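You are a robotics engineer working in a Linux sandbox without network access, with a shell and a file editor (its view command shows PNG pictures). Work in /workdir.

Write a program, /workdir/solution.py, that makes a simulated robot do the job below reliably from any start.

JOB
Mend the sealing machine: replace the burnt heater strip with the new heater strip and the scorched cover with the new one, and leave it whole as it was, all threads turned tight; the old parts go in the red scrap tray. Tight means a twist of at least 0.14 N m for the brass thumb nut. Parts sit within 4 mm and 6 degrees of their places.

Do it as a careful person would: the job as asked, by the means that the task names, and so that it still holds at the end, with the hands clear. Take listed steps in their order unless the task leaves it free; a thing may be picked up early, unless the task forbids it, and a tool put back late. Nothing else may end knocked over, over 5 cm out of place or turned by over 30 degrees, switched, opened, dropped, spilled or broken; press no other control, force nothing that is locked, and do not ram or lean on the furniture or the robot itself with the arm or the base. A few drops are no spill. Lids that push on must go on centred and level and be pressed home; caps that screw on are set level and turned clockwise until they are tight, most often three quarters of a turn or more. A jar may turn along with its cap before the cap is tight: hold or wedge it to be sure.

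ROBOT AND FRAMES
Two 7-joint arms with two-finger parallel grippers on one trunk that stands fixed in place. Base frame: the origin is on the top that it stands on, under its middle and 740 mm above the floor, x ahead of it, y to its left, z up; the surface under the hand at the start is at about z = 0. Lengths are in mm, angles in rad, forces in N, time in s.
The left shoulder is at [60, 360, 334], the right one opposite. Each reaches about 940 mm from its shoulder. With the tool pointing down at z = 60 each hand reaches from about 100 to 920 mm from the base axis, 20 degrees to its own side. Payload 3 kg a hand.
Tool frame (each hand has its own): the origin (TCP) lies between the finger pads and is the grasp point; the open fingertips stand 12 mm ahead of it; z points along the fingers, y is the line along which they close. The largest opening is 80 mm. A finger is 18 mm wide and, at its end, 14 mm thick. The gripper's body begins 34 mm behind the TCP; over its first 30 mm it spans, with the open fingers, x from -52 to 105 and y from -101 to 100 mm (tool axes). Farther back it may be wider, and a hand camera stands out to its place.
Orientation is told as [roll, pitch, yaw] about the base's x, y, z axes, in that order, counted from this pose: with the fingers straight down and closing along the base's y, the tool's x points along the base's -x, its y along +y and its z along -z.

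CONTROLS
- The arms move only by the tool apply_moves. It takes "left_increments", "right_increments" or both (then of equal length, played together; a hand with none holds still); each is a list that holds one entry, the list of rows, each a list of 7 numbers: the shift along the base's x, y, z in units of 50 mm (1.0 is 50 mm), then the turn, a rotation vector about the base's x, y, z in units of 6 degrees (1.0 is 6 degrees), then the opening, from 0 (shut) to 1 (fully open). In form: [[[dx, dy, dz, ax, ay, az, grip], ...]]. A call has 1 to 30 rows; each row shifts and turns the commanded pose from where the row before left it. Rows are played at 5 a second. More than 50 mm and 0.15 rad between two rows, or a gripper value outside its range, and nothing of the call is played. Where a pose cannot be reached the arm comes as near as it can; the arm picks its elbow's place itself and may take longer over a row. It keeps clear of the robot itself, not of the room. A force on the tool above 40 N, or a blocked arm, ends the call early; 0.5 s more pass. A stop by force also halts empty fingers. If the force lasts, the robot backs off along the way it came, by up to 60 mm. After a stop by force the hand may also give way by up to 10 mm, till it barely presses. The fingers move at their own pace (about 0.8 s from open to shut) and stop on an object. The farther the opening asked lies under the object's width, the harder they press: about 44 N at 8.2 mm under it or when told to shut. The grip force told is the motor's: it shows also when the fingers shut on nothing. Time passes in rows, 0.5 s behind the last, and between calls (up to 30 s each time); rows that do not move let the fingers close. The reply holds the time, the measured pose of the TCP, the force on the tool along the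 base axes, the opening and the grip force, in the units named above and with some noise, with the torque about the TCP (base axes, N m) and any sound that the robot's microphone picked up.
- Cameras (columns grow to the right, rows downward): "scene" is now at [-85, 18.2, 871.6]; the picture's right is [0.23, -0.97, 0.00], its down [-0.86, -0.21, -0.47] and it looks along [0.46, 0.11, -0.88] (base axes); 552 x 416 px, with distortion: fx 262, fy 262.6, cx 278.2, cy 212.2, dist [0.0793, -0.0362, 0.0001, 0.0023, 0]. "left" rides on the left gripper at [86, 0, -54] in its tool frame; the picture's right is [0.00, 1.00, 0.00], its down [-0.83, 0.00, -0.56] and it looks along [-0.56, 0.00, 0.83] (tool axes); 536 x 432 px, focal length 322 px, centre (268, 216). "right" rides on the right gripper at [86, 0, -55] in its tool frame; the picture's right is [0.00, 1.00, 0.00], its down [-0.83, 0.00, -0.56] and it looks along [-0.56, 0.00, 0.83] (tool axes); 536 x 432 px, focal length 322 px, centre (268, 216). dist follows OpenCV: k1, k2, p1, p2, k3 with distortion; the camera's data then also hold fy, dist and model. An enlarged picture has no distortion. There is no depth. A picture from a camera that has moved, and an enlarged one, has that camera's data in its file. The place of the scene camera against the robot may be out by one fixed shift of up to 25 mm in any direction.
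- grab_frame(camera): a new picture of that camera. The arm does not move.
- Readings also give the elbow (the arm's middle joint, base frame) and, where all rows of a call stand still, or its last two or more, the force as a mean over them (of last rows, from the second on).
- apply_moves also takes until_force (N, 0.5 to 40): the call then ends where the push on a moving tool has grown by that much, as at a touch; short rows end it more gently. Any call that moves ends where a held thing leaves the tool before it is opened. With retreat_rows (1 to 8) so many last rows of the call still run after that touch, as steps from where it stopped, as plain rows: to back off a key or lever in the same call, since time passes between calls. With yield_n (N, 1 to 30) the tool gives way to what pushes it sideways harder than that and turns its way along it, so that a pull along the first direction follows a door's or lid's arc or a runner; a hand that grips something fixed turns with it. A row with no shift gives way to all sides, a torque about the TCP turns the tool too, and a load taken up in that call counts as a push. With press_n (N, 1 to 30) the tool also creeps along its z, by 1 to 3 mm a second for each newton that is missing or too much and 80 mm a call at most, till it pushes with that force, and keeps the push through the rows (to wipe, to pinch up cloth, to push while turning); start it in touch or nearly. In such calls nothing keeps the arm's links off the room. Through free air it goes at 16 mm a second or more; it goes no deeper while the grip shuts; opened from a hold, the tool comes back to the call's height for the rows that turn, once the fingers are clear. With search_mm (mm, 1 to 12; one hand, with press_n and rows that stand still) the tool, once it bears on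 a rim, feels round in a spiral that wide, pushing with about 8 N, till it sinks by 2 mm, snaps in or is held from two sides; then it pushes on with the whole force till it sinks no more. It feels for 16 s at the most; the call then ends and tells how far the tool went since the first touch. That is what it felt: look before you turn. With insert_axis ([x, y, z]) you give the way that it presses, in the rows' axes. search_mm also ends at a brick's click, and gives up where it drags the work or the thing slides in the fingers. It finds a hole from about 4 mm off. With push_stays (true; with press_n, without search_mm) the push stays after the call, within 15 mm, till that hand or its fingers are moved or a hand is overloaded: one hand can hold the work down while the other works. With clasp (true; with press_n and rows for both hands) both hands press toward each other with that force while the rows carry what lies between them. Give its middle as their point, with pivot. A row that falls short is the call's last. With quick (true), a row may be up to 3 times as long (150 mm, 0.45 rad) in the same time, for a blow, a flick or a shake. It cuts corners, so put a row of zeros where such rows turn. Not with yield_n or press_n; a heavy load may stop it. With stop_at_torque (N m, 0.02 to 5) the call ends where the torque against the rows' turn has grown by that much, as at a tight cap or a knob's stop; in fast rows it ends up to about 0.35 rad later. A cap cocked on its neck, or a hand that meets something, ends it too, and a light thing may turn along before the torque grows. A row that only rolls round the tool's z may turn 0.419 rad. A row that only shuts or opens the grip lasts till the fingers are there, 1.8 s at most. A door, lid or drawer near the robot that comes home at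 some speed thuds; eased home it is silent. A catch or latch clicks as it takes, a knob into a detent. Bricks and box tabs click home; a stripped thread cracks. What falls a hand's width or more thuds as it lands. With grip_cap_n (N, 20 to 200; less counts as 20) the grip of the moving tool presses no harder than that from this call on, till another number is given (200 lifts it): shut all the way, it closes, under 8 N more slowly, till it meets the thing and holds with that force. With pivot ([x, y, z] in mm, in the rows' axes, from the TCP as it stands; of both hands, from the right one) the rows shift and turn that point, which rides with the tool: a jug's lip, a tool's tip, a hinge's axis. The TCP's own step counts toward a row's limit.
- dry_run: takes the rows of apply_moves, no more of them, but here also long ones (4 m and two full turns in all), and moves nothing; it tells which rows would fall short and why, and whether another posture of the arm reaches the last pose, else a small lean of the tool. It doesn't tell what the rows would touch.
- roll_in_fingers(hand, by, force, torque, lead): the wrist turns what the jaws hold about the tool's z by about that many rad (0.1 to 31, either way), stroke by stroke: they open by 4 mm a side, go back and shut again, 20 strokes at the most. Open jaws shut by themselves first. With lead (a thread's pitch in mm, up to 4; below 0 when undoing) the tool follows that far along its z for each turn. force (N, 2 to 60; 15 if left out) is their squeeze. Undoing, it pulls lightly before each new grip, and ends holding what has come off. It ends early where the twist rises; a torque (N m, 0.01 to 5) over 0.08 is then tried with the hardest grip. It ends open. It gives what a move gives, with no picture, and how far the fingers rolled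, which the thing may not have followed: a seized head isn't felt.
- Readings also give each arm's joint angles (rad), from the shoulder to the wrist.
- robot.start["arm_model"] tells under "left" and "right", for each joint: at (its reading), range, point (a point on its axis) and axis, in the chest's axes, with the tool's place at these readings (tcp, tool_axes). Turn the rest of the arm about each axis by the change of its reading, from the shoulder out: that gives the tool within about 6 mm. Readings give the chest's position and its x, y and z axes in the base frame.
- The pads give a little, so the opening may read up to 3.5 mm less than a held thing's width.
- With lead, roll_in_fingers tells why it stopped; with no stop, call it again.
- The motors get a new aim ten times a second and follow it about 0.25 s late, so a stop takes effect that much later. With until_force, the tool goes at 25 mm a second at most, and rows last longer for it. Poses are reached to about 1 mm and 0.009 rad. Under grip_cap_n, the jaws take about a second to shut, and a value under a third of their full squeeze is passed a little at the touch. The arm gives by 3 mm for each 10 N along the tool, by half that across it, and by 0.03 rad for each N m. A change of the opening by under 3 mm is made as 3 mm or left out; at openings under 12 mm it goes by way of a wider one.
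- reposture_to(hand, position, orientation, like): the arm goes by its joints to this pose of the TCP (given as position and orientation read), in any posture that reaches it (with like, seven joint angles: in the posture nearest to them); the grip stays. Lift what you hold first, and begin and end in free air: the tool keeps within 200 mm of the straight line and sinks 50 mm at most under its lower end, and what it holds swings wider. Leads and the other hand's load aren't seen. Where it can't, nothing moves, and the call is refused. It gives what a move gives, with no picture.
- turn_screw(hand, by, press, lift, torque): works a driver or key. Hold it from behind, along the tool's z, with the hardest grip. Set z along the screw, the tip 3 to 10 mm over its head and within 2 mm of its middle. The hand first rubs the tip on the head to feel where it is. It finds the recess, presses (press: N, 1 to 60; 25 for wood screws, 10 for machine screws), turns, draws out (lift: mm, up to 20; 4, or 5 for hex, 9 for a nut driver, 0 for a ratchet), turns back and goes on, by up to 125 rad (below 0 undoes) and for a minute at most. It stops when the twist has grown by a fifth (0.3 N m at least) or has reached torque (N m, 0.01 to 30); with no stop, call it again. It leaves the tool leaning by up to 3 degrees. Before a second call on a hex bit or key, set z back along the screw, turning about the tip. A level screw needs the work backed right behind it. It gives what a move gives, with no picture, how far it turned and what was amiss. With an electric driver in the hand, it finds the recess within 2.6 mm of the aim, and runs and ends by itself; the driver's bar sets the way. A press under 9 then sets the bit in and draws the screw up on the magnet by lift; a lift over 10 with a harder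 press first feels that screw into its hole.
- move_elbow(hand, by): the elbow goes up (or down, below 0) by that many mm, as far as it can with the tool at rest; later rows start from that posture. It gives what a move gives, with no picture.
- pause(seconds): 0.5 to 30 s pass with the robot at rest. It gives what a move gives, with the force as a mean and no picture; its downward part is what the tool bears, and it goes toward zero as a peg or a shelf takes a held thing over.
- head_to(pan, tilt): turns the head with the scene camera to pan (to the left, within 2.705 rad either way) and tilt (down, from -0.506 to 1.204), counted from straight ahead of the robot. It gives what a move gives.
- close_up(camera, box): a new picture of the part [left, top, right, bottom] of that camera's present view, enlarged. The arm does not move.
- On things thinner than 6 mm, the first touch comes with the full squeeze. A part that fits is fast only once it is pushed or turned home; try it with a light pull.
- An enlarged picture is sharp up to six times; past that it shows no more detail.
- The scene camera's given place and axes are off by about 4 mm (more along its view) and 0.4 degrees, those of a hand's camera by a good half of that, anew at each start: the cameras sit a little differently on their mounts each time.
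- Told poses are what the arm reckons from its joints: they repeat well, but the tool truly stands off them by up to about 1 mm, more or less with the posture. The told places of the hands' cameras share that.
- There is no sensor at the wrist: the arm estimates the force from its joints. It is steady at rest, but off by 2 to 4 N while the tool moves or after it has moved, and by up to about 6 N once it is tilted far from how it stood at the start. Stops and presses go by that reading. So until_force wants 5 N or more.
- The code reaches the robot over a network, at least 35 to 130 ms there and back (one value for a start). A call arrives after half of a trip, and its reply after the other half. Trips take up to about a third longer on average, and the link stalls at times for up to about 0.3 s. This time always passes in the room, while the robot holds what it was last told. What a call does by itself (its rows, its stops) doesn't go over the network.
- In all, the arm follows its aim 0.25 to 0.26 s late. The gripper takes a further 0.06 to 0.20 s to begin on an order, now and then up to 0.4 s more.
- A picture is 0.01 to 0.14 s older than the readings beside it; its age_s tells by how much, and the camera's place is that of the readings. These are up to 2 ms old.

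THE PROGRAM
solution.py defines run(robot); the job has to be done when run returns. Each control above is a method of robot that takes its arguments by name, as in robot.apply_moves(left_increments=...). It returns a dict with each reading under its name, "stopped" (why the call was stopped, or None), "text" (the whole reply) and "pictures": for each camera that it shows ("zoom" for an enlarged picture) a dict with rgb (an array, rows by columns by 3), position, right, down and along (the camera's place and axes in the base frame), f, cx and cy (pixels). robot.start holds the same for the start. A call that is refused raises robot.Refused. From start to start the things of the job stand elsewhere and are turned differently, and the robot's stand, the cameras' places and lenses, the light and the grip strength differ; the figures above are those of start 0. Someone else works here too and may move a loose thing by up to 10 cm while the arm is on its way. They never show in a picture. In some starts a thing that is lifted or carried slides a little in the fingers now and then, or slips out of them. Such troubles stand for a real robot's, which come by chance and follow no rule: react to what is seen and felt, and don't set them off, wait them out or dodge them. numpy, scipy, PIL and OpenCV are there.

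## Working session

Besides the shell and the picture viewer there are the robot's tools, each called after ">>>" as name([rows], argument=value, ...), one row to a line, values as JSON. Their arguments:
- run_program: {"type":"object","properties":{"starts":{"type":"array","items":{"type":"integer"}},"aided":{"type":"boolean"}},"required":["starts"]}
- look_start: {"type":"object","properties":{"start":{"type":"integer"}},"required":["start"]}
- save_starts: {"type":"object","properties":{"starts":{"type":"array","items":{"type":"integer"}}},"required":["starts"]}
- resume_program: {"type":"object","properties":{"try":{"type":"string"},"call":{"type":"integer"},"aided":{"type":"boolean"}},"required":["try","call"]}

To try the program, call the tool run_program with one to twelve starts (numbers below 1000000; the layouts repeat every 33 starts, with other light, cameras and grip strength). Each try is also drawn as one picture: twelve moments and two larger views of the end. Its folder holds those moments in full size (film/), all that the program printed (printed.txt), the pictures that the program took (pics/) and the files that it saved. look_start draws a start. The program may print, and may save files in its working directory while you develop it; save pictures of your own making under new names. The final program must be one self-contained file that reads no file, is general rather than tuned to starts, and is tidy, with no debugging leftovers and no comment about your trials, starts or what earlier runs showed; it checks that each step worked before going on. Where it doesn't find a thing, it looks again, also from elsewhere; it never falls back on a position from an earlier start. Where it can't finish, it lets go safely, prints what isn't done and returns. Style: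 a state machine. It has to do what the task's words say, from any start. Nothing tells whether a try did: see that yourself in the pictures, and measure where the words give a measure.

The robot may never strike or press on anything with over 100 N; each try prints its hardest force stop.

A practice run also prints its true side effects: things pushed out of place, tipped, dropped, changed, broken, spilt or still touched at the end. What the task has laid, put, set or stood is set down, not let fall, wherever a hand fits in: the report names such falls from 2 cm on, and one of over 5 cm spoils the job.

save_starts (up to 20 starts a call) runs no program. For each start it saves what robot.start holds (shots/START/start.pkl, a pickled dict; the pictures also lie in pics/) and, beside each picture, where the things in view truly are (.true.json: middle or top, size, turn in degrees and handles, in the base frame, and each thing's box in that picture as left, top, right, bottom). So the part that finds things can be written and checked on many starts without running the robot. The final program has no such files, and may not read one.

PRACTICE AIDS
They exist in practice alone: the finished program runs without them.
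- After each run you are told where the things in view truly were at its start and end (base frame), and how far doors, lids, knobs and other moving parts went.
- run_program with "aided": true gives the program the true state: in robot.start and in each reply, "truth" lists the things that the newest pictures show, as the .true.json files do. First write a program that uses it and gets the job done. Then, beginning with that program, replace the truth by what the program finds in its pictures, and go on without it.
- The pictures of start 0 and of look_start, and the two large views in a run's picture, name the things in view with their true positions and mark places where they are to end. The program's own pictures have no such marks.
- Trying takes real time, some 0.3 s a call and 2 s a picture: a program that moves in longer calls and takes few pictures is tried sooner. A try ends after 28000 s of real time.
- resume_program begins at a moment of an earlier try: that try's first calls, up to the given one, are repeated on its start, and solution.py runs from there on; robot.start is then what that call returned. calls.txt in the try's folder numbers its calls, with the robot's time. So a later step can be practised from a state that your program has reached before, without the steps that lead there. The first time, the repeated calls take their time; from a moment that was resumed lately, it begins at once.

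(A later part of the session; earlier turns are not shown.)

```bash
cd /workdir; cat src/a_geometry.py src/b_things.py src/e_room.py
```

```text
"""Mend the bar sealer: exchange its heater strip and its cover, and put the old ones in the scrap tray.

Lengths are in mm. A pose is a 4 x 4 matrix. Every part has its origin in the middle of its underside and its x along
its length. The sealer's origin is on the table under the middle of the jaw, and its hinge lies toward its -y.
"""
import itertools
import re
from collections import Counter, namedtuple
from contextlib import suppress

import cv2
import numpy as np
from scipy.fft import fft2, ifft2, next_fast_len
from scipy.ndimage import gaussian_filter1d, maximum_filter, maximum_filter1d
from scipy.spatial import ConvexHull
from scipy.spatial.transform import Rotation

# ------------------------------------------------------------------------------------------------------------ poses

FINGERS_DOWN = np.diag([-1.0, 1.0, -1.0])
inv = np.linalg.inv


def rigid(turn=np.eye(3), place=(0, 0, 0)):
    pose = np.eye(4)
    pose[:3, :3], pose[:3, 3] = turn, place
    return pose


def flat(x=0.0, y=0.0, z=0.0, yaw=0.0):
    """A level pose, turned by yaw degrees."""
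    return rigid(Rotation.from_euler("z", yaw, degrees=True).as_matrix(), (x, y, z))


def nudge(step):
    """The pose for a shift (three lengths) and a turn (a rotation vector in degrees)."""
    return rigid(Rotation.from_rotvec(step[3:], degrees=True).as_matrix(), step[:3])


def tool_at(x=0.0, y=0.0, z=0.0, yaw=0.0, lean=0.0):
    """A tool pose with the fingers down; a lean tips them toward the camera's side, so it looks more steeply down."""
    return rigid(Rotation.from_euler("ZY", [yaw, lean], degrees=True).as_matrix() @ FINGERS_DOWN, (x, y, z))


def moved(pose, points):
    return np.asarray(points, float) @ pose[:3, :3].T + pose[:3, 3]


def raised(pose, by):
    return flat(z=by) @ pose


def backed(pose, by):
    """A tool pose drawn back along its own axis."""
    return pose @ flat(z=-by)


def pitched(degrees):
    return nudge([0, 0, 0, 0, degrees, 0])


def rolled(degrees):
    return nudge([0, 0, 0, degrees, 0, 0])


def level(pose, height):
    return flat(*pose[:2, 3], height, heading(pose))


def heading(pose):
    return np.degrees(np.arctan2(pose[1, 0], pose[0, 0]))


def tilt(pose):
    return np.degrees(np.arccos(min(pose[2, 2], 1)))


def roll_of(pose):
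    return np.degrees(np.arctan2(pose[2, 1], pose[2, 2]))


def wrap(angle, period=360):
    return (angle + period / 2) % period - period / 2


def turn_between(start, end):
    return Rotation.from_matrix(end[:3, :3] @ start[:3, :3].T).as_rotvec()


def distance(one, other):
    """How far apart two poses are, seen from above."""
    return np.linalg.norm(one[:2, 3] - other[:2, 3])


def unit(vectors):
    return vectors / np.maximum(np.linalg.norm(vectors, axis=-1, keepdims=True), 1e-9)


# ----------------------------------------------------------------------------------------------------------- shapes

Edge = namedtuple("Edge", "start end face other_face radius")


class Solid:
    """A convex piece of a thing. It hides what lies behind it, and its edges are looked for in the pictures."""

    def __init__(self, corners, edges=(), opaque=True):
        self.corners, self.edges = np.array(corners, float), list(edges)
        self.planes = np.unique(ConvexHull(self.corners).equations.round(6), axis=0) if opaque else None

    def placed(self, pose):
        edges = [Edge(*moved(pose, edge[:2]), *moved(rigid(pose[:3, :3]), edge[2:4]), edge.radius)
                 for edge in self.edges]
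        return Solid(moved(pose, self.corners), edges, self.planes is not None)


def prism(outline, low, high, radius=0.0, edges="all"):
    """An upright prism on an anticlockwise outline. With no height it is a mark on a surface."""
    outline, up = np.array(outline, float), np.array([0.0, 0.0, 1.0])
    foot, top = (np.c_[outline, np.full(len(outline), z)] for z in (low, high))
    sides = unit(np.cross(np.roll(top, -1, 0) - top, up))
    found = []
    for i in range(len(outline) if edges else 0):
        j = (i + 1) % len(outline)
        found.append(Edge(top[i], top[j], up, sides[i], radius))
        if edges == "all" and high > low:
            found += [Edge(foot[i], foot[j], -up, sides[i], radius), Edge(foot[j], top[j], sides[i], sides[j], radius)]
    return Solid(np.r_[foot, top], found, high > low)


def box(x, y, z, **style):
    (x0, x1), (y0, y1) = sorted(x), sorted(y)
    return prism([(x0, y0), (x1, y0), (x1, y1), (x0, y1)], *z, **style)


def drum(x, y, across, z, **style):
    angles = np.linspace(0, 2 * np.pi, 16, endpoint=False)
    return prism(np.c_[np.cos(angles), np.sin(angles)] * across / 1.987 + (x, y), *z, **style)


def block(x, y, z):
    return Solid(list(itertools.product(x, y, z)))


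def both(half):
    return -half, half


def corners_of(solids):
    return np.concatenate([solid.corners for solid in solids])


def skin(solids, spacing=9.0):
    """Points spread over the edges and faces of the solids."""
    lines = [np.linspace(a, b, int(np.linalg.norm(b - a) / spacing) + 2)
             for solid in solids if solid.planes is not None for face in ConvexHull(solid.corners).simplices
             for a, b in itertools.combinations(solid.corners[face], 2)]
    points = np.concatenate([corners_of(solids), *lines])
    return points[np.unique(np.rint(points / spacing), axis=0, return_index=True)[1]]
# ----------------------------------------------------------------------------------------------------------- things

SIDES = (-1, 1)
STUD_AT, DECK, TRAY_FLOOR, RESTS = 128.0, 52.0, 6.0, 18.0
SURFACES = (0.0, TRAY_FLOOR, RESTS, 22.0, DECK, 62.0, 67.0)
THREAD_PITCH, THREAD_LENGTH = 0.8, 5.0
# The degrees by which a nut leans when it lies on the edges of its neck and its head.
NUT_SLANT = 48.0

# Where the fingers take a part: along it toward the camera, above its underside, the tool's lean, the opening
# before, the opening that is read once they hold it, and how high the sides are that they hold.
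Hold = namedtuple("Hold", "along height lean opening width side")
# solids give the edges; face is the half length, half width and height of a patch with the thing's own colour, and
# tint is that colour against the table's, as log(red / green) and log(blue / green); grain is the step of a search;
# frame is the pose in which the shape has the upright thing.
Shape = namedtuple("Shape", "solids face tint grain hold frame", defaults=(None, np.eye(4)))
UPSIDE_DOWN = 2


class Part:
    """A thing, with a shape for each way that it may lie. lie is the number of the present one; 0 is upright."""

    def __init__(self, name, shapes, seat=None):
        self.name, self.kind, self.shapes, self.seat = name, name.split()[-1], shapes, seat
        self.assume(0)

    def assume(self, lie):
        self.lie = lie % len(self.shapes)
        self.solids, self.face, self.tint, self.grain, self.hold, self.frame = self.shapes[self.lie]
        corners = corners_of(self.solids)
        self.bulk, self.length = block(*zip(corners.min(0), corners.max(0))), np.ptp(corners[:, 0])
        self.round = self.kind == "nut" and self.lie % 2 == 0


def all_lies(solids, face, tint, grain, turn, holds):
    """A part's shapes: upright, and then turned on by a quarter each time."""
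    shapes = [Shape(solids, face, tint, grain, holds[0])]
    for quarters, hold in enumerate(holds[1:], 1):
        corners = moved(turn(90 * quarters), corners_of(solids))
        middle, bottom = (corners.min(0) + corners.max(0)) / 2, corners[:, 2].min()
        frame = flat(*-middle[:2], -bottom) @ turn(90 * quarters)
        core = face and (face[0], max(np.ptp(corners[:, 1]) / 2 - 5, 4), middle[2] - bottom)
        shapes.append(Shape([solid.placed(frame) for solid in solids], core, tint, grain, hold, frame))
    return shapes


def strip_shapes(lean, lean_on_edge):
    holes = [drum(s * STUD_AT, 0, 6.6, (0, 0)) for s in SIDES]
    solids = [box(both(136), both(7), (0, 5)), box(both(123), both(2.5), (5, 5))]
    solids += [hole.placed(side) for hole in holes for side in (flat(z=5), rolled(180))]
    upright, on_edge = Hold(lean + 5, 7.5, lean, 26, 13.0, 5), Hold(12, 14, lean_on_edge, 26, 4.5, 14)
    return all_lies(solids, None, None, 1.4, rolled, (upright, on_edge, upright._replace(along=-30), on_edge))


def cover_shapes(tint, lean, lean_on_edge):
    solids = [box(both(86), both(10.5), (2, 18)), box(both(86), both(21), (0, 2)),
              box(both(86), both(8.5), (0, 0)).placed(rolled(180))]
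    upright, on_edge = Hold(12, 18.5, lean, 38, 20.3, 18), Hold(12, 22, lean_on_edge, 54, 17.5, 31)
    holds = (upright, on_edge, Hold(-30, 20, lean, 54, 41.2, 18), on_edge)
    return all_lies(solids, (86, 10.5, 18), tint, 1.8, rolled, holds)


def frame_shapes():
    solids = [box(both(102), (s * 12.4, s * 23), (0, 8), radius=0.6) for s in SIDES]
    solids += [box((s * 90, s * 102), both(23), (18, 24), radius=0.6, edges="top") for s in SIDES]
    solids += [box((s * 90, s * 102), (t * 12.4, t * 23), (8, 18), edges=None) for s in SIDES for t in SIDES]
    upright, on_edge = Hold(15, 13.5, 0, 64, 45.4, 8), Hold(12, 44, 0, 46, 7.5, 46)
    return all_lies(solids, None, None, 1.5, rolled, (upright, on_edge, Hold(-30, 24, 0, 64, 45.4, 24), on_edge))


def nut_shapes():
    """The thumb nut has a head on a narrower neck, and takes the thread only neck down."""
    bore = drum(0, 0, 5.2, (0, 0))
    solids = [drum(0, 0, 21.7, (4, 14)), drum(0, 0, 13.6, (0, 4)), bore.placed(flat(z=14)), bore.placed(rolled(180))]
    holds = (Hold(0, 14, 0, 31, 20.2, 14), Hold(0, 14, 46, 34, 20.2, 15), Hold(0, 16, 46, 31, 20.2, 10),
             Hold(0, 14, -20, 34, 20.2, 15))
    return all_lies(solids, (8, 8, 14), (0.25, -0.84), 1.2, pitched, holds)


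def sealer_shapes(parts=()):
    solids = [box(both(150), (-85, 35), (1.8, DECK), radius=4.1), box(both(88), both(6.1), (DECK, 62))]
    for s in SIDES:
        solids += [box((s * 88, s * 141), both(10.5), (DECK, 62), radius=1), drum(s * STUD_AT, 0, 5, (62, 80)),
                   box((s * 56.3, s * 64), (-63.4, -82.5), (DECK, 88), radius=2)]
        solids += [box((s * 103.5, s * 108), (t * 13.6, t * 23), (DECK, 62), radius=1.3) for t in SIDES]
    solids += [solid.placed(part.seat) for part in parts for solid in part.solids]
    return [Shape(solids, None, (-0.22, 0.25), 2.6)]


def tray_shapes(length, width, height, tint=None, rests=()):
    x, y = length / 2, width / 2
    rim = [(sx * (x - 16) + 16 * np.cos(a), sy * (y - 16) + 16 * np.sin(a))
           for k, (sx, sy) in enumerate([(1, 1), (-1, 1), (-1, -1), (1, -1)])
           for a in np.linspace(k, k + 1, 4) * np.pi / 2]
    solids = [prism(rim, height, height), block(both(x), both(y), (0, TRAY_FLOOR)), *rests]
    for s in SIDES:
        solids += [block(both(x), (s * (y - 4.5), s * y), (0, height)),
                   block((s * (x - 4.5), s * x), both(y), (0, height))]
    return [Shape(solids, (x - 4.5, y - 4.5, height), tint, 2.6)]


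SEALER = Part("sealer", sealer_shapes())
TRAY = Part("scrap tray", tray_shapes(309, 149, 22, (0.94, -0.12)))
SPARES_TRAY = Part("spares tray", tray_shapes(299, 139, 16, rests=[block((s * 96, s * 104), (-50, -22), (0, RESTS))
                                                                   for s in SIDES]))
FRAME = Part("clip frame", frame_shapes(), flat(z=54))
OLD_COVER = Part("scorched cover", cover_shapes((0.24, -0.19), 22, 22), flat(z=DECK))
NEW_COVER = Part("new cover", cover_shapes((0.24, -0.37), 30, 0), flat(z=DECK))
OLD_STRIP = Part("burnt strip", strip_shapes(22, 22), flat(z=62))
NEW_STRIP = Part("new strip", strip_shapes(30, 0), flat(z=62))
RIGHT_NUT = Part("right nut", nut_shapes(), flat(-STUD_AT, 0, 67))
LEFT_NUT = Part("left nut", nut_shapes(), flat(STUD_AT, 0, 67))
NUTS, STRIPS = (RIGHT_NUT, LEFT_NUT), (OLD_STRIP, NEW_STRIP)
SCRAP, SPARES = (OLD_COVER, OLD_STRIP), (NEW_STRIP, NEW_COVER)
AS_FOUND = (FRAME, OLD_COVER, OLD_STRIP, *NUTS)
WHOLE_SEALER = Part("whole sealer", sealer_shapes(AS_FOUND))
NUT_RESTS = (flat(-130, -56, DECK, -90), flat(-84, -40, DECK, -90))
SPARE_RESTS = {NEW_STRIP: flat(0, -36, RESTS), NEW_COVER: flat(0, 5, TRAY_FLOOR)}

# The sealer's raised arm.
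SEALER_ARM = [Solid([(s * x, -73 - run + side, 82 + run + side) for x in (43.5, 55) for run in (0, 62)
                     for side in both(5.5)]) for s in SIDES]
SEALER_ARM += [block(both(56), (-77, -69), (78, 86)), block(both(82), (-152, -111), (124, 162))]
# The face of the leaflet, the room that it is given, and all the room behind the sealer that it may stand in.
LEAFLET = [box(both(210), (-303, 0), (-1, 0), edges="top").placed(nudge([0, 95, 0, -63.5, 0, 0]))]
LEAFLET_ROOM = Solid([(x, y, z) for x in both(222) for y, z in ((108, 0), (-32, 280), (-55, 280), (-108, 0))])
BEHIND_SEALER = Solid([(x, y, z) for x in (-255, 285) for y, z in ((-150, 0), (-235, 280), (-450, 280), (-450, 0))])
# The middles of the arms' feet, and how far from them a part can be lifted.
FEET, FOOT_ROOM = np.array([(60.0, -360.0), (60.0, 360.0)]), 104.0
# The wall behind the table, the head's pole and the arms' feet, in the base frame; and the wall to the left.
FIXTURES = [block((640, 900), both(900), (0, 1200)), drum(0, 0, 100, (0, 900), edges=None)]
FIXTURES += [drum(*foot, 170, (0, 440), edges=None) for foot in FEET]
SIDE_WALL = block(both(900), (0, 300), (0, 1200))
# The room in which the shoulders turn. The arms keep clear of it by themselves, but their loads do not.
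SHOULDERS = [Solid(corners_of([drum(*foot, 170, (130, 440)), drum(*foot, 290, (250, 440))])) for foot in FEET]

# How far the table reaches at the least from the robot and from the sealer; its top, the height of what lies on it,
# and that of all that may stand on it.
TABLE_RIGHT, TABLE_LEFT = (420.0, 530.0), (690.0, 575.0)
TABLE, LOW_THINGS, ALL_THINGS = (block(both(1500), both(1500), (-100, top)) for top in (0, 24, 280))

# The hand, in the tool's frame.
FINGERTIP = 12.0
PAD_LINES = [((8.69, 9.48, 9.48), (9.09, 9.40, -4.93)), ((7.98, 8.06, -6.09), (-5.95, 8.05, -6.07)),
             ((-7.43, 0.99, -6.27), (-7.36, 7.28, -6.47)), ((8.00, 2.48, 9.98), (8.25, 12.92, 10.15)),
             ((9.02, 14.26, 8.38), (9.00, 14.33, -4.57)), ((9.39, 1.00, -6.00), (9.72, 7.99, -6.24))]
HAND_BODY = [block(both(21), both(101), (-100, -36)), block((-52, -21), both(18), (-84, -47)),
             block((21, 111), both(20), (-90, -52)), drum(0, 0, 120, (-270, -100), edges=None)]


def pad_lines(opening):
    """The lines on the finger pads by which a hand's camera finds its own place."""
    ends = [(np.array(line) + (0, opening / 2, 0)) * (1, s, 1) for line in PAD_LINES for s in SIDES]
    return [Solid([], [Edge(a, b, np.array([1.0, 0, 0]), np.zeros(3), 0.0) for a, b in ends], opaque=False)]


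def fingers(opening):
    half = opening / 2
    tips = [block(both(9), (s * half, s * (half + 14.3)), (-6.3, FINGERTIP)) for s in SIDES]
    links = [Solid([(x, s * (half + y), z) for x in both(9.5)
                    for y, z in ((8, -6), (16, -5), (32, -22), (32, -36), (14, -36))]) for s in SIDES]
    return tips + links
# -------------------------------------------------------------------------------------------- the room and its ways

CELL, MAP_CORNER, MAP_CELLS = 4.0, np.array([-100.0, -800.0]), (220, 400)
FAR = 35.0
# How far (mm) a load may slide down in the fingers on the way, and how far (degrees) it may tip.
MOST_SLIDE, MOST_TIP = 6.0, 8.0


def spread_out(points, poses):
    """The points at each of the poses, as an array of poses by four by points."""
    return np.array(poses, np.float32) @ np.c_[points, np.ones(len(points))].T.astype(np.float32)


def planes_of(things):
    """The planes of each solid of the things, in the base frame."""
    return [(solid.planes @ inv(pose)).astype(np.float32)
            for solids, pose in things for solid in solids if solid.planes is not None]


def gaps(points, poses, things):
    """For each pose of the points, how far they keep from the things; more than FAR counts as FAR."""
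    cloud = spread_out(points, poses)
    extent = np.array(list(itertools.product(*zip(cloud.min((0, 2)), cloud.max((0, 2)))))).T
    near = [planes for planes in planes_of(things) if (planes @ extent).min(1).max() < FAR]
    return np.min([np.full(len(cloud), FAR), *((planes @ cloud).max(1).min(1) for planes in near)], axis=0)


def relief(things, margin):
    """A map of how high the things stand, each grown by the margin."""
    x, y = (MAP_CORNER + CELL * np.indices(MAP_CELLS).reshape(2, -1).T).T.astype(np.float32)
    heights = np.zeros(len(x))
    for a, b, c, d in (planes.T[..., None] for planes in planes_of(things)):
        upper = c[:, 0] > -1e-4
        meets = (margin - d - a * x - b * y) / np.where(np.abs(c) < 1e-4, 1e-4, c)
        top = meets[upper].min(0)
        heights = np.maximum(heights, np.where(top > meets[~upper].max(0), top, 0))
    return heights.reshape(MAP_CELLS)


def elbow_slack(hand, pose):
    """How much nearer to the shoulder the wrist could come before the elbow is fully bent."""
    axis = pose[..., :3, 2]
    inward = hand.shoulder - (pose[..., :3, 3] - 207 * axis)
    aside = inward - axis * (inward * axis).sum(-1, keepdims=True)
    return np.linalg.norm(inward - 88 * unit(aside), axis=-1) - 212


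def off_the_feet(part, pose):
    """The shift that takes a part out from beside an arm's foot, which is wider a little way up."""
    foot = min(FEET, key=lambda foot: np.linalg.norm(pose[:2, 3] - foot))
    nearest = np.linalg.norm(moved(pose, skin([part.bulk]))[:, :2] - foot, axis=1).min()
    return flat(*unit(pose[:2, 3] - foot) * max(FOOT_ROOM - nearest, 0))


class Room:
    """Where each thing was last seen or left, and how a hand gets past them."""

    def __init__(self):
        self.at = {}
        self.body = skin(HAND_BODY)
        self.leaflet = [ALL_THINGS], np.eye(4)

    def on_sealer(self, pose):
        x, y, z = (inv(self.at[SEALER]) @ pose)[:3, 3]
        return abs(x) < 150 and -85 < y < 35 and DECK - 5 < z < 90

    def in_tray(self, part):
        if part not in self.at:
            return False
        x, y, z = np.abs(moved(inv(self.at[TRAY]) @ self.at[part], part.bulk.corners)).max(0)
        return x < 152 and y < 72 and z < 45

    def seat(self, part):
        return self.at[SEALER] @ part.seat

    def seated(self, part):
        """Whether a part lies on its seat; a nut may still stand at the top of its thread."""
        if part not in self.at or part.lie:
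            return False
        local = inv(self.seat(part)) @ self.at[part]
        if part in NUTS:
            return np.linalg.norm(local[:2, 3]) < 4 and local[2, 3] < THREAD_LENGTH + 3
        ends = moved(local, [(s * part.length / 2, 0, 0) for s in SIDES])
        return abs(local[0, 3]) < 3.5 and np.abs(ends[:, 1:]).max() < 4 and local[2, 2] > 0.99

    def free_places(self, part):
        """Places on the table for a part, the best first: roomy, and neither near the arm's foot nor the wall."""
        edge = min(-TABLE_RIGHT[0], self.at[SEALER][1, 3] - TABLE_RIGHT[1])
        rows = range(-480, 600 if part in SPARES else 250, 15)
        places = [flat(x, y, 0, yaw) for x in range(70, 551, 30) for y in rows for yaw in (0, 90, -90)]
        others = [([other.bulk], pose) for other, pose in self.at.items() if other is not part]
        room = gaps(skin([block(both(part.length / 2), both(48), (0, 24))], 12), places, others + self.bounds())
        room = np.minimum(room, [moved(place, part.bulk.corners)[:, 1].min() - edge for place in places])
        awkward = [(abs(place[0, 3] - 460) + abs(heading(place) - 5) + abs(place[1, 3] + 100) / 5) / 6
                   for place in places]
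        return [places[i] for i in np.argsort(awkward - room) if room[i] > 5][:200]

    def rests(self, part):
        """Where a part may wait for its turn, the best first: spares in their tray, upright nuts on the sealer."""
        own = [self.at[SPARES_TRAY] @ SPARE_RESTS[part] @ flat(yaw=yaw) for yaw in (0, 180)] if part in SPARES else []
        own = [off_the_feet(part, rest) @ rest for rest in own]
        if part in NUTS and not part.lie:
            twins = [pose for nut, pose in self.at.items() if nut in NUTS and nut is not part]
            own = [self.at[SEALER] @ rest @ flat(yaw=yaw) for rest in NUT_RESTS for yaw in (0, 90, 180, -90)]
            own = [rest for rest in own if all(distance(rest, twin) > 42 for twin in twins)]
        return own + self.free_places(part)

    def parked(self, part):
        """Whether a part lies out of the way: on the table or, if it is a nut, at one of the nuts' rests."""
        rests = [self.at[SEALER] @ rest for rest in NUT_RESTS if part in NUTS]
        return part in self.at and (self.at[part][2, 3] < 1 or any(distance(rest, self.at[part]) < 8 for rest in rests))

    def note(self, part, pose):
        """Keep a thing's new pose; what lies on the sealer goes along with it."""
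        if part is SEALER and SEALER in self.at:
            for rider in [other for other, place in self.at.items() if self.on_sealer(place)]:
                self.at[rider] = pose @ inv(self.at[SEALER]) @ self.at[rider]
        self.at[part] = pose

    def things(self, *without):
        """The solids of what may hide a thing or stand in the way, each with its pose."""
        known = [([TABLE], np.eye(4))] + [(part.solids, pose) for part, pose in self.at.items() if part not in without]
        return known + ([(SEALER_ARM, self.at[SEALER])] if SEALER in self.at else [])

    def bounds(self):
        """The room that a hand stays out of."""
        left = min(TABLE_LEFT[0], self.at[SEALER][1, 3] + TABLE_LEFT[1]) if SEALER in self.at else TABLE_LEFT[0]
        return [(FIXTURES, np.eye(4)), ([SIDE_WALL], flat(y=left)), self.leaflet]

    def admits(self, hand, poses):
        """Whether the hand's body is clear of everything at these poses, and within the arm's range."""
        slack = elbow_slack(hand, np.array(poses))
        return (-12 < slack.min() and slack.max() < 520
                and gaps(self.body, poses, self.bounds() + self.things()).min() > 2)

    def ways(self, hand, goal):
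        """Ways over all things to the goal, from the best on: short, easy for the arm, and low if it has a load."""
        slid = [flat(z=MOST_SLIDE) @ pitched(tip) @ hand.held for tip in both(MOST_TIP)] if hand.load else []
        load = np.concatenate([skin(fingers(hand.read("width"))), *(moved(at, skin([hand.load.bulk])) for at in slid)])
        points = np.r_[self.body, load]
        ground = np.maximum(relief(self.bounds(), -1), relief([([LOW_THINGS], np.eye(4)), *self.things()], 9))
        start, found = hand.aim, []
        shares = np.linspace(0, 1, int(max(distance(start, goal) / 24, hand.swing(start, goal) / 6.9)) + 2)
        straight = np.array(hand.between(start, goal, shares))
        sideways = unit(np.cross((0, 0, 1), (goal - start)[:3, 3]))
        for turning in ((0, 1), (0, 0.5), (0.5, 1)):
            turned = np.array(hand.between(start, goal, np.interp(shares, turning, (0, 1))))
            for aside, where in itertools.product((0, -40, 40, -90, 90, -150, 150, -220, 220), (0.5, 0.25, 0.75)):
                poses, detour = turned.copy(), np.interp(shares, (0, where, 1), (0, aside, 0))
                poses[:, :3, 3] = straight[:, :3, 3] + np.outer(detour, sideways)
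                x, y, z, _ = spread_out(points, poses).swapaxes(0, 1)
                cells = tuple(np.rint((along - corner) / CELL).astype(int).clip(0, count - 1)
                              for along, corner, count in zip((x, y), MAP_CORNER, MAP_CELLS))
                sunk = ground[cells] - z
                poses[:, 2, 3] += maximum_filter1d(sunk[:, sunk[0] < 200].max(1).clip(0), 3)
                way = [start, *poses, goal]
                length = np.linalg.norm(np.diff(np.array(way)[:, :3, 3], axis=0), axis=1).sum()
                cramped = np.maximum(10 - elbow_slack(hand, poses), 0).max() ** 2
                fall = 6 * poses[:, 2, 3].mean() if hand.load else 0
                brush = 60 * max(-gaps(load, poses, [(SHOULDERS, np.eye(4))]).min(), 0) if hand.load else 0
                if poses[:, 2, 3].max() < 460:
                    found.append((length + cramped + fall + brush + 30 * (turning != (0, 1)), way))
        return [way for _, way in sorted(found, key=lambda entry: entry[0])]

    def route(self, hand, goal, then=()):
        """A way to the goal that the arm can follow, and go on from to the poses in then; or None."""
        ways = self.ways(hand, goal) if self.admits(hand, [goal, *then]) else []
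        for k, way in enumerate(ways[:3] + ways[3:30:4]):
            poses = [*way[1:-2:len(way) // 12 + 1], way[-2], goal, *then]
            missed = len(poses) - hand.reaches(poses)
            if not missed:
                return way
            if k and missed <= len(then) + 2:
                break
        return None

    def travel(self, hand, goal, then=(), opening=None):
        """Take the hand to the goal if there is a way, and tell whether there was. An empty hand takes the opening."""
        way, opening = self.route(hand, goal, then), None if hand.load else opening
        if way and hand.follow(hand.trace([*way[:2], *way[1:-1], *way[-2:], goal], 40), opening):
            raise Setback(f"the {hand.side} hand was stopped on its way")
        return way is not None
```

```bash
cd /workdir; cat src/d_hand.py src/f_looking.py
```

```text
# ------------------------------------------------------------------------------------------------------------ a hand

FULL_OPENING, EMPTY = 80.0, 2.0
ROWS_A_CALL = 30


class Setback(Exception):
    """Something went otherwise than planned; the step may be tried again."""


class Lost(Setback):
    """A thing is not where it should be, and has to be looked for near that pose."""

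    def __init__(self, part, near, how):
        super().__init__(f"the {part.name} {how}")
        self.part, self.near = part, near


class Hand:
    """An arm with its gripper and its camera.

    aim and opening are what it was last told. load is the part that it holds, and held is that part's pose in the
    tool's frame.
    """

    def __init__(self, robot, side, readings):
        self.robot, self.side, self.readings = robot, side, readings
        self.sign = 1 if side == "left" else -1
        self.shoulder = np.array([60.0, 360.0 * self.sign, 334.0])
        self.aim, self.opening = self.pose, min(self.read("width"), FULL_OPENING)
        self.mount = self.white = self.load = self.held = None
        self.heard = ""

    def read(self, name):
        return self.readings[f"{self.side}_{name}"]

    @property
    def pose(self):
        turn = Rotation.from_euler("xyz", self.read("orientation")).as_matrix()
        return rigid(turn @ FINGERS_DOWN, self.read("position"))

    def call(self, control, **arguments):
        reply = getattr(self.robot, control)(**arguments)
        self.readings.update(reply)
        self.heard += str(reply.get("heard", ""))
        return reply

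    def bearing(self, pose):
        """The direction from the shoulder to a pose, in degrees."""
        return np.degrees(np.arctan2(*(pose[:3, 3] - self.shoulder)[1::-1]))

    def wrist_yaw(self, pose):
        """The tool's yaw, counted the way round that the wrist can turn."""
        middle = self.bearing(pose) - 45 * self.sign
        return middle + wrap(np.degrees(np.arctan2(-pose[1, 0] - pose[0, 1], pose[1, 1] - pose[0, 0])) - middle)

    def wrist_turn(self, start, end):
        """The change of yaw from start to end. A slight one goes the short way even at the end of the wrist's range."""
        turn = self.wrist_yaw(end) - self.wrist_yaw(start)
        return wrap(turn) if abs(wrap(turn)) < 30 else turn

    def between(self, start, end, shares):
        """Poses at these shares of the straight way from start to end."""
        yaw, turn = self.wrist_yaw(start), self.wrist_turn(start, end)
        first, last = flat(yaw=-yaw) @ rigid(start[:3, :3]), flat(yaw=-yaw - turn) @ rigid(end[:3, :3])
        tip, shift = np.degrees(turn_between(first, last)), end[:3, 3] - start[:3, 3]
        return [flat(*(start[:3, 3] + s * shift), yaw + s * turn) @ nudge([0, 0, 0, *(s * tip)]) @ first
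                for s in shares]

    def swing(self, start, end):
        """The degrees that the tool turns from start to end."""
        return max(abs(self.wrist_turn(start, end)), np.degrees(np.linalg.norm(turn_between(start, end))))

    def trace(self, corners, pace, turn=7.0):
        """Poses along a way through the corners, at most pace (mm) and turn (degrees) apart."""
        poses = []
        for start, end in zip(corners, corners[1:]):
            count = int(max(np.linalg.norm((end - start)[:3, 3]) / pace, self.swing(start, end) / turn) - 1e-6) + 1
            poses += self.between(start, end, np.arange(1, count + 1) / count)
        return poses

    def increments(self, steps):
        before = [self.aim] + [pose for pose, _ in steps]
        rows = [[*(pose - last)[:3, 3] / 50, *np.degrees(turn_between(last, pose)) / 6, opening / FULL_OPENING]
                for last, (pose, opening) in zip(before, steps)]
        return {f"{self.side}_increments": [np.array(rows).tolist()]}

    def reaches(self, poses):
        """How many of the poses the arm would reach, one after the other."""
        report = self.robot.dry_run(**self.increments([(pose, self.opening) for pose in poses]))["text"]
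        short = re.search(r"row (\d+)", report)
        return int(short.group(1)) - 1 if short else len(poses)

    def play(self, steps, **options):
        """Go through the steps, each a pose and an opening. Tells whether it was stopped on the way."""
        for first in range(0, len(steps), ROWS_A_CALL):
            batch = steps[first:first + ROWS_A_CALL]
            reply = self.call("apply_moves", **self.increments(batch), **options)
            halted = bool(reply["stopped"]) or any("out of reach" in key for key in reply)
            self.aim, self.opening = batch[-1]
            if halted or np.linalg.norm((self.pose - self.aim)[:3, 3]) > 5:
                self.aim = self.pose
            if self.load and (self.read("width") < EMPTY or "left the tool" in str(reply["stopped"])):
                part, self.load = self.load, None
                raise Lost(part, self.pose @ self.held, "has left the fingers")
            if halted:
                return True
        return False

    def follow(self, poses, opening=None, **options):
        return self.play([(pose, self.opening if opening is None else opening) for pose in poses], **options)

    def move(self, *corners, pace=40.0, **options):
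        """Go straight from corner to corner, and wait a row at each so that it is not cut."""
        return self.follow(self.trace([self.aim, *(pose for pose in corners for _ in range(2))], pace), **options)

    def feel(self, rise, pace=0.7, force=6.0):
        """Go slowly up or down. Tells whether that much force came up before the end."""
        return self.move(raised(self.aim, rise), pace=pace, until_force=force)

    def creep(self, goal, slow=4.0, force=8.0):
        """Go toward a goal till that much force comes up, over the last stretch at a slow pace."""
        way = (goal - self.aim)[:3, 3]
        near = flat(*-unit(way) * min(slow, np.linalg.norm(way))) @ goal
        self.follow(self.trace([self.aim, near], 2.5) + self.trace([near, goal, goal], 0.7), until_force=force)

    def release(self, rise):
        """Ease off after a press, and lift the hand away."""
        self.follow([self.aim] * 6, press_n=2)
        self.move(raised(self.aim, rise), pace=10)
        self.aim = self.pose

    def grip(self, opening):
        self.follow([self.aim] * 2, opening)

    def take_up(self, part, pose):
        """Note that the fingers have shut on a part at that pose, which centres and squares it between them."""
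        middle = flat(*part.bulk.corners.mean(0))
        lying = inv(self.pose) @ pose @ middle
        pitch = np.degrees(np.arctan2(lying[0, 2], lying[2, 2]))
        self.load, self.held = part, flat(lying[0, 3], 0, lying[2, 3]) @ pitched(pitch) @ inv(middle)

    def grip_nothing(self, opening):
        self.load = None
        self.grip(opening)

    def rolled(self, degrees, opening):
        """Steps that roll the tool about its own axis, clockwise as seen from behind it."""
        count = int(abs(degrees) / 23) + 1
        return [(self.aim @ flat(yaw=degrees * (i + 1) / count), opening) for i in range(count)]

    def twist(self):
        """The torque about the upright, as the mean of a few readings."""
        return np.mean([self.call("pause", seconds=0.5)[f"{self.side}_torque"][2] for _ in range(3)])

    def settle(self, goal, points, tolerance=0.35, tries=6):
        """Come down onto the goal, aiming off against the joints' play till the points (tool frame) are there."""
        aim = goal
        for _ in range(tries):
            if self.move(raised(aim, 3), aim):
                raise Setback(f"the {self.side} hand was stopped on its way")
            if np.linalg.norm((moved(goal, points) - moved(self.pose, points))[:, :2], axis=1).max() < tolerance:
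                return
            turn = Rotation.from_rotvec(0.75 * turn_between(self.pose, goal)).as_matrix()
            aim = rigid(turn @ aim[:3, :3], aim[:3, 3] + 0.75 * (goal - self.pose)[:3, 3])

    def take_posture(self, pose, joints):
        """Take the tool to a pose through free air, with the arm near these joint angles, if the arm finds a way."""
        orientation = Rotation.from_matrix(pose[:3, :3] @ FINGERS_DOWN).as_euler("xyz")
        with suppress(self.robot.Refused):
            self.call("reposture_to", hand=self.side, position=pose[:3, 3].tolist(),
                      orientation=orientation.tolist(), like=list(joints))
        self.aim = self.pose

    def raise_elbow(self):
        """The elbow sinks sideways with every sweep of the arm, which costs the wrist some of its range."""
        if abs(self.read("joint angles")[2]) > 0.6:
            self.call("move_elbow", hand=self.side, by=120)
            self.aim = self.pose

    def calibrate(self):
        """Find the camera's true place on the gripper from where it sees the open fingers. Tells whether it did."""
        picture = self.call("grab_frame", camera=self.side)["pictures"][self.side]
        axes = Rotation.from_matrix(np.array([picture["right"], picture["down"], picture["along"]]).T).as_matrix()
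        view = View(picture, inv(self.pose) @ rigid(axes, picture["position"]))
        pads = fit([view], pad_lines(FULL_OPENING), np.eye(4), (8, 8, 8, 0, 0, 0), loose=(0, 0, 0, 0.3, 0.05, 0.3))
        if pads.support > 0.75:
            self.mount, self.white = inv(pads.pose) @ view.camera, view.white
        return self.mount is not None

    def view(self, box=None):
        """What the hand's camera sees, or the box of it enlarged."""
        if box is None:
            picture = self.call("grab_frame", camera=self.side)["pictures"][self.side]
        else:
            picture = self.call("close_up", camera=self.side, box=box)["pictures"]["zoom"]
        return View(picture, self.pose @ self.mount, [(fingers(self.read("width")), self.pose)], self.white)
# ---------------------------------------------------------------------------------------------------- finding things

ASIDE = {"left": tool_at(520, 440, 420), "right": tool_at(400, -250, 350)}
# The arms' usual joints there, and the left one's with its shoulder turned away so that the other gets at the left nut.
POSTURES = {"left": (-0.25, -0.3, 0.1, 2.17, 0.0, 1.27, -0.2), "right": (0.3, -0.5, 0.0, 2.5, 0.0, 1.1, 0.3)}
LEFT_TUCKED_AWAY = (1.0, -0.57, -0.97, 2.14, -0.47, 1.37, 0.2)
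# Where the camera goes, about the place where a thing went missing; and the heights at which it is looked for.
SEARCH_ROUND = ((0, 0), (0, -90), (-80, 0), (0, 90), (80, 0), (0, -230), (0, 230), (-150, -130), (-150, 130),
                (190, -130), (190, 130))
SEARCH_HEIGHTS = (3, 19, 35, 52, 70)
Sighting = namedtuple("Sighting", "merit sure lie pose middle")


def lookouts(hand, place, away):
    """Tool poses from which the camera looks at a place from that far away, the steepest views first."""
    for lean, yaw in itertools.product((30, 10, -10), (0, hand.bearing(place))):
        tool = tool_at(yaw=yaw, lean=lean)
        yield flat(*place[:3, 3] - moved(tool @ hand.mount, (0, 0, away))) @ tool


def rested(part, pose):
    """A part's pose, laid level on one of the surfaces if it is nearly there."""
    laid = level(pose, min(SURFACES, key=lambda z: abs(z - pose[2, 3])))
    off = moved(laid, part.bulk.corners) - moved(pose, part.bulk.corners)
    return laid if np.abs(off[:, 2]).max() < 3.5 else pose


class Looker:
    """Both hands, of which one is at work at a time, and how its camera keeps track of the things."""

    def __init__(self, robot):
        readings = dict(robot.start)
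        self.left, self.right = Hand(robot, "left", readings), Hand(robot, "right", readings)
        self.hand, self.room = self.left, Room()
        self.at = self.room.at

    @property
    def idle(self):
        return self.right if self.hand is self.left else self.left

    def go_aside(self, hand, to_rest=False):
        """Take a hand aside, and its arm into the posture for work or for rest."""
        if not self.room.travel(hand, ASIDE[hand.side], opening=FULL_OPENING):
            hand.move(raised(hand.aim, max(ASIDE[hand.side][2, 3] - hand.aim[2, 3], 0)), pace=10, until_force=15)
        hand.take_posture(ASIDE[hand.side], LEFT_TUCKED_AWAY if to_rest and hand is self.left else POSTURES[hand.side])

    def use(self, hand):
        """Bring a hand to work, and the other one to rest."""
        if hand is not self.hand:
            self.go_aside(self.hand, to_rest=True)
            self.hand = hand
            self.go_aside(hand)

    def can_go(self, goal, **options):
        return self.room.travel(self.hand, goal, **options)

    def go(self, goal, **options):
        if not self.can_go(goal, **options):
            raise Setback(f"the {self.hand.side} hand finds no way")

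    def look_at(self, place, away):
        """Turn the camera on a place. Tells whether the hand got there."""
        return any(self.can_go(pose, opening=FULL_OPENING) for pose in lookouts(self.hand, place, away))

    def look(self, box=None):
        """A view from the hand; a whole one also tells anew how its load lies in the fingers."""
        hand = self.hand
        view = hand.view(box)
        if hand.load and box is None:
            self.check_hold(view)
        if hand.load:
            view.screens.append(([hand.load.bulk], hand.pose @ hand.held))
        return view

    def check_hold(self, view):
        """Find how the load lies in the fingers. It may have slid down, and tipped about the line between them."""
        hand, part = self.hand, self.hand.load
        spans = (0, 0, 2, 0, 0, 0) if part in NUTS else (3, 0, 1.5, 0, 2, 0)
        loose = (0, 0.2, 0, 0, 0, 0) if part in NUTS else (0, 0.3, 0, 0, 0, 0.5)

        def slid(sink, tip):
            seen = fit([view], part.solids, raised(hand.pose @ pitched(tip) @ hand.held, -sink), spans, loose=loose)
            return seen._replace(support=seen.support - 0.003 * (abs(sink) + abs(tip)))

        best = slid(0, 0)
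        if best.support < 0.85:
            tips = (0,) if part in NUTS else range(-12, 13, 4)
            best = max((slid(sink, tip) for sink in (-2, 0, 3, 6, 9) for tip in tips), key=lambda seen: seen.support)
        if best.support > 0.5:
            hand.held = inv(hand.pose) @ best.pose

    def judged(self, views, part, seen):
        """A fit, with no support where the colour is wrong or where the part's twin is known to lie."""
        coloured = colour_share(views, part, seen.pose, self.room.things(part)) > (0.2 if part.lie else 0.4)
        twin = any(other is not part and other.kind == part.kind and distance(place, seen.pose) < 12
                   for other, place in self.at.items())
        return seen if coloured and not twin else seen._replace(support=0.0, merit=0.0)

    def match(self, views, part, pose):
        """Fit a part that lies near a pose, as high and as tilted as that."""
        spans = (12 if part in STRIPS else 4, 4, 0, 0, 0, 0 if part.round else 2 if part.length > 30 else 10)
        seen = fit(views, part.solids, pose, spans, self.room.things(part), loose=(0, 0, 0.7, 0, 0, 0))
        return self.judged(views, part, seen._replace(pose=pose @ level(inv(pose) @ seen.pose, 0)))

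    def scan(self, view, part, guess, reach, swing):
        """Fits of a part at its likeliest places round a guess."""
        found = [self.match([view], part, pose) for pose in candidates(view, part, guess, reach, swing)]
        return [seen for seen in found if seen.spread[:2].max() < 1.5]

    def find(self, part, middle):
        """Look for a part that has not been seen yet, far round the middle of where it belongs."""
        if part not in self.at:
            best = max(self.scan(self.look(), part, middle, 180, 35), key=lambda seen: seen.merit, default=None)
            if best is None or best.support < (0.5 if part.tint else 0.65):
                raise Lost(part, middle, "is not in sight")
            self.room.note(part, best.pose)

    def spot(self, part, view=None):
        """See a part where it was left, or else near there. Returns how far it was off; 0 where it is hidden."""
        view, known = view or self.look(), self.at[part]
        stayed = best = self.match([view], part, known)
        if np.isinf(stayed.spread[0]):
            return 0.0
        if stayed.support < 0.9:
            best = max([stayed, *self.scan(view, part, known, 130, 20)],
                       key=lambda seen: seen.merit + 0.06 * (seen is stayed))
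        off = distance(best.pose, known) + abs(np.radians(heading(inv(known) @ best.pose))) * part.length / 2
        if best.support < (0.8 if off > 12 else 0.5 if part.tint else 0.65):
            raise Lost(part, known, "is not seen where it was left")
        self.room.note(part, best.pose)
        return off

    def try_lie(self, views, part, lie, middle):
        """Fit a part to several views, taking it to lie in a certain way with its middle near a pose."""
        part.assume(lie)
        centre, others = flat(*part.bulk.corners.mean(0)), self.room.things(part)
        if part in NUTS:
            stages = [(6, 6, 10, 0, 0, 0), (2, 2, 2, 10, 0, 0) if part.round else (2, 2, 2, 0, 0, 15)]
        elif part.hold:
            stages = [(0, 8, 10, 0, 20, 4), (25, 2, 2, 0, 0, 0), (0, 5, 7, 15, 0, 0)]
        else:
            stages = [(12, 12, 0, 0, 0, 3)]
        pose = middle @ inv(centre)
        for spans in stages:
            seen = fit(views, part.solids, pose, spans, others, loose=(3, 3, 3, 6, 4, 2) if part.hold else None)
            pose = seen.pose
        seen = self.judged(views, part, seen)
        lies_there = abs(gaps(skin(part.solids), [pose], others)[0]) < 4 and seen.spread[:3].max() < 1.5
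        usual = lie == (UPSIDE_DOWN if part in NUTS else 0)
        merit = (seen.support + seen.merit) / 2 + 0.08 * usual + 0.2 * lies_there - 0.1 * abs(pose[2, 1])
        return Sighting(merit, lies_there and seen.support > 0.92 - 0.02 * len(views), lie, pose, pose @ centre)

    def recognise(self, views, part, guesses):
        """The likeliest way that a part lies: upright at one of the guesses, or otherwise at one of the best."""
        found = sorted((self.try_lie(views, part, 0, guess) for guess in guesses), key=lambda seen: -seen.merit)
        places = [seen.middle for k, seen in enumerate(found)
                  if all(np.linalg.norm((other.middle - seen.middle)[:3, 3]) > 8 for other in found[:k])][:3]
        if part in NUTS:
            others = [(UPSIDE_DOWN, np.eye(4))] + [(lie, flat(yaw=yaw) @ pitched(slant)) for yaw in range(0, 360, 30)
                                                   for lie, slant in ((1, 0), (0, NUT_SLANT))]
        else:
            others = [(lie, rolled(roll)) for lie in range(4) for roll in (0, -30, 30) if part.hold][1:]
        for place, (lie, turn) in itertools.product(places, others):
            found.append(self.try_lie(views, part, lie, place @ rolled(-roll_of(place)) @ turn))
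        return max(found, key=lambda seen: seen.merit)

    def seek(self, part, near):
        """Look down round a place from one side after the other till the views agree on where a part lies."""
        views, guesses = [], []
        for shift in SEARCH_ROUND:
            place = level(flat(*shift) @ near, 30)
            if self.look_at(place, 220 + 0.6 * part.length):
                views.append(self.look())
                views[-1].screens += self.room.bounds()
                guesses += self.guesses(views, part, place)
            if len(views) > 2 and guesses:
                self.review(views, part)
                seen = self.recognise(views, part, guesses)
                guesses = [seen.middle]
                if seen.sure:
                    part.assume(seen.lie)
                    self.room.note(part, rested(part, seen.pose))
                    return
        raise Setback(f"the {part.name} is nowhere to be seen")

    def review(self, views, lost):
        """See whether the things on the table, other than the lost one, have been nudged."""
        for thing in [thing for thing, pose in self.at.items() if thing is not lost and pose[2, 3] < DECK - 5]:
            spans = (12, 12, 0, 0, 0, 8 if thing.hold else 3)
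            seen = fit(views, thing.solids, self.at[thing], spans, self.room.things(thing, lost))
            if seen.support > 0.8 and seen.spread[:2].max() < 0.4:
                self.room.note(thing, seen.pose)

    def guesses(self, views, part, place):
        """Where the last view may show the middle of a part. In every other view, known edges are passed over."""
        part.assume(UPSIDE_DOWN if len(views) % 3 == 0 else 0)
        heights, swing = (SEARCH_HEIGHTS, 90) if part.hold else ((0,), 40)
        known = self.room.things(part) if len(views) % 2 else ()
        return [pose @ flat(*part.bulk.corners.mean(0)) for height in heights
                for pose in candidates(views[-1], part, level(place, height), 170, swing, 3, 15, known)]
```

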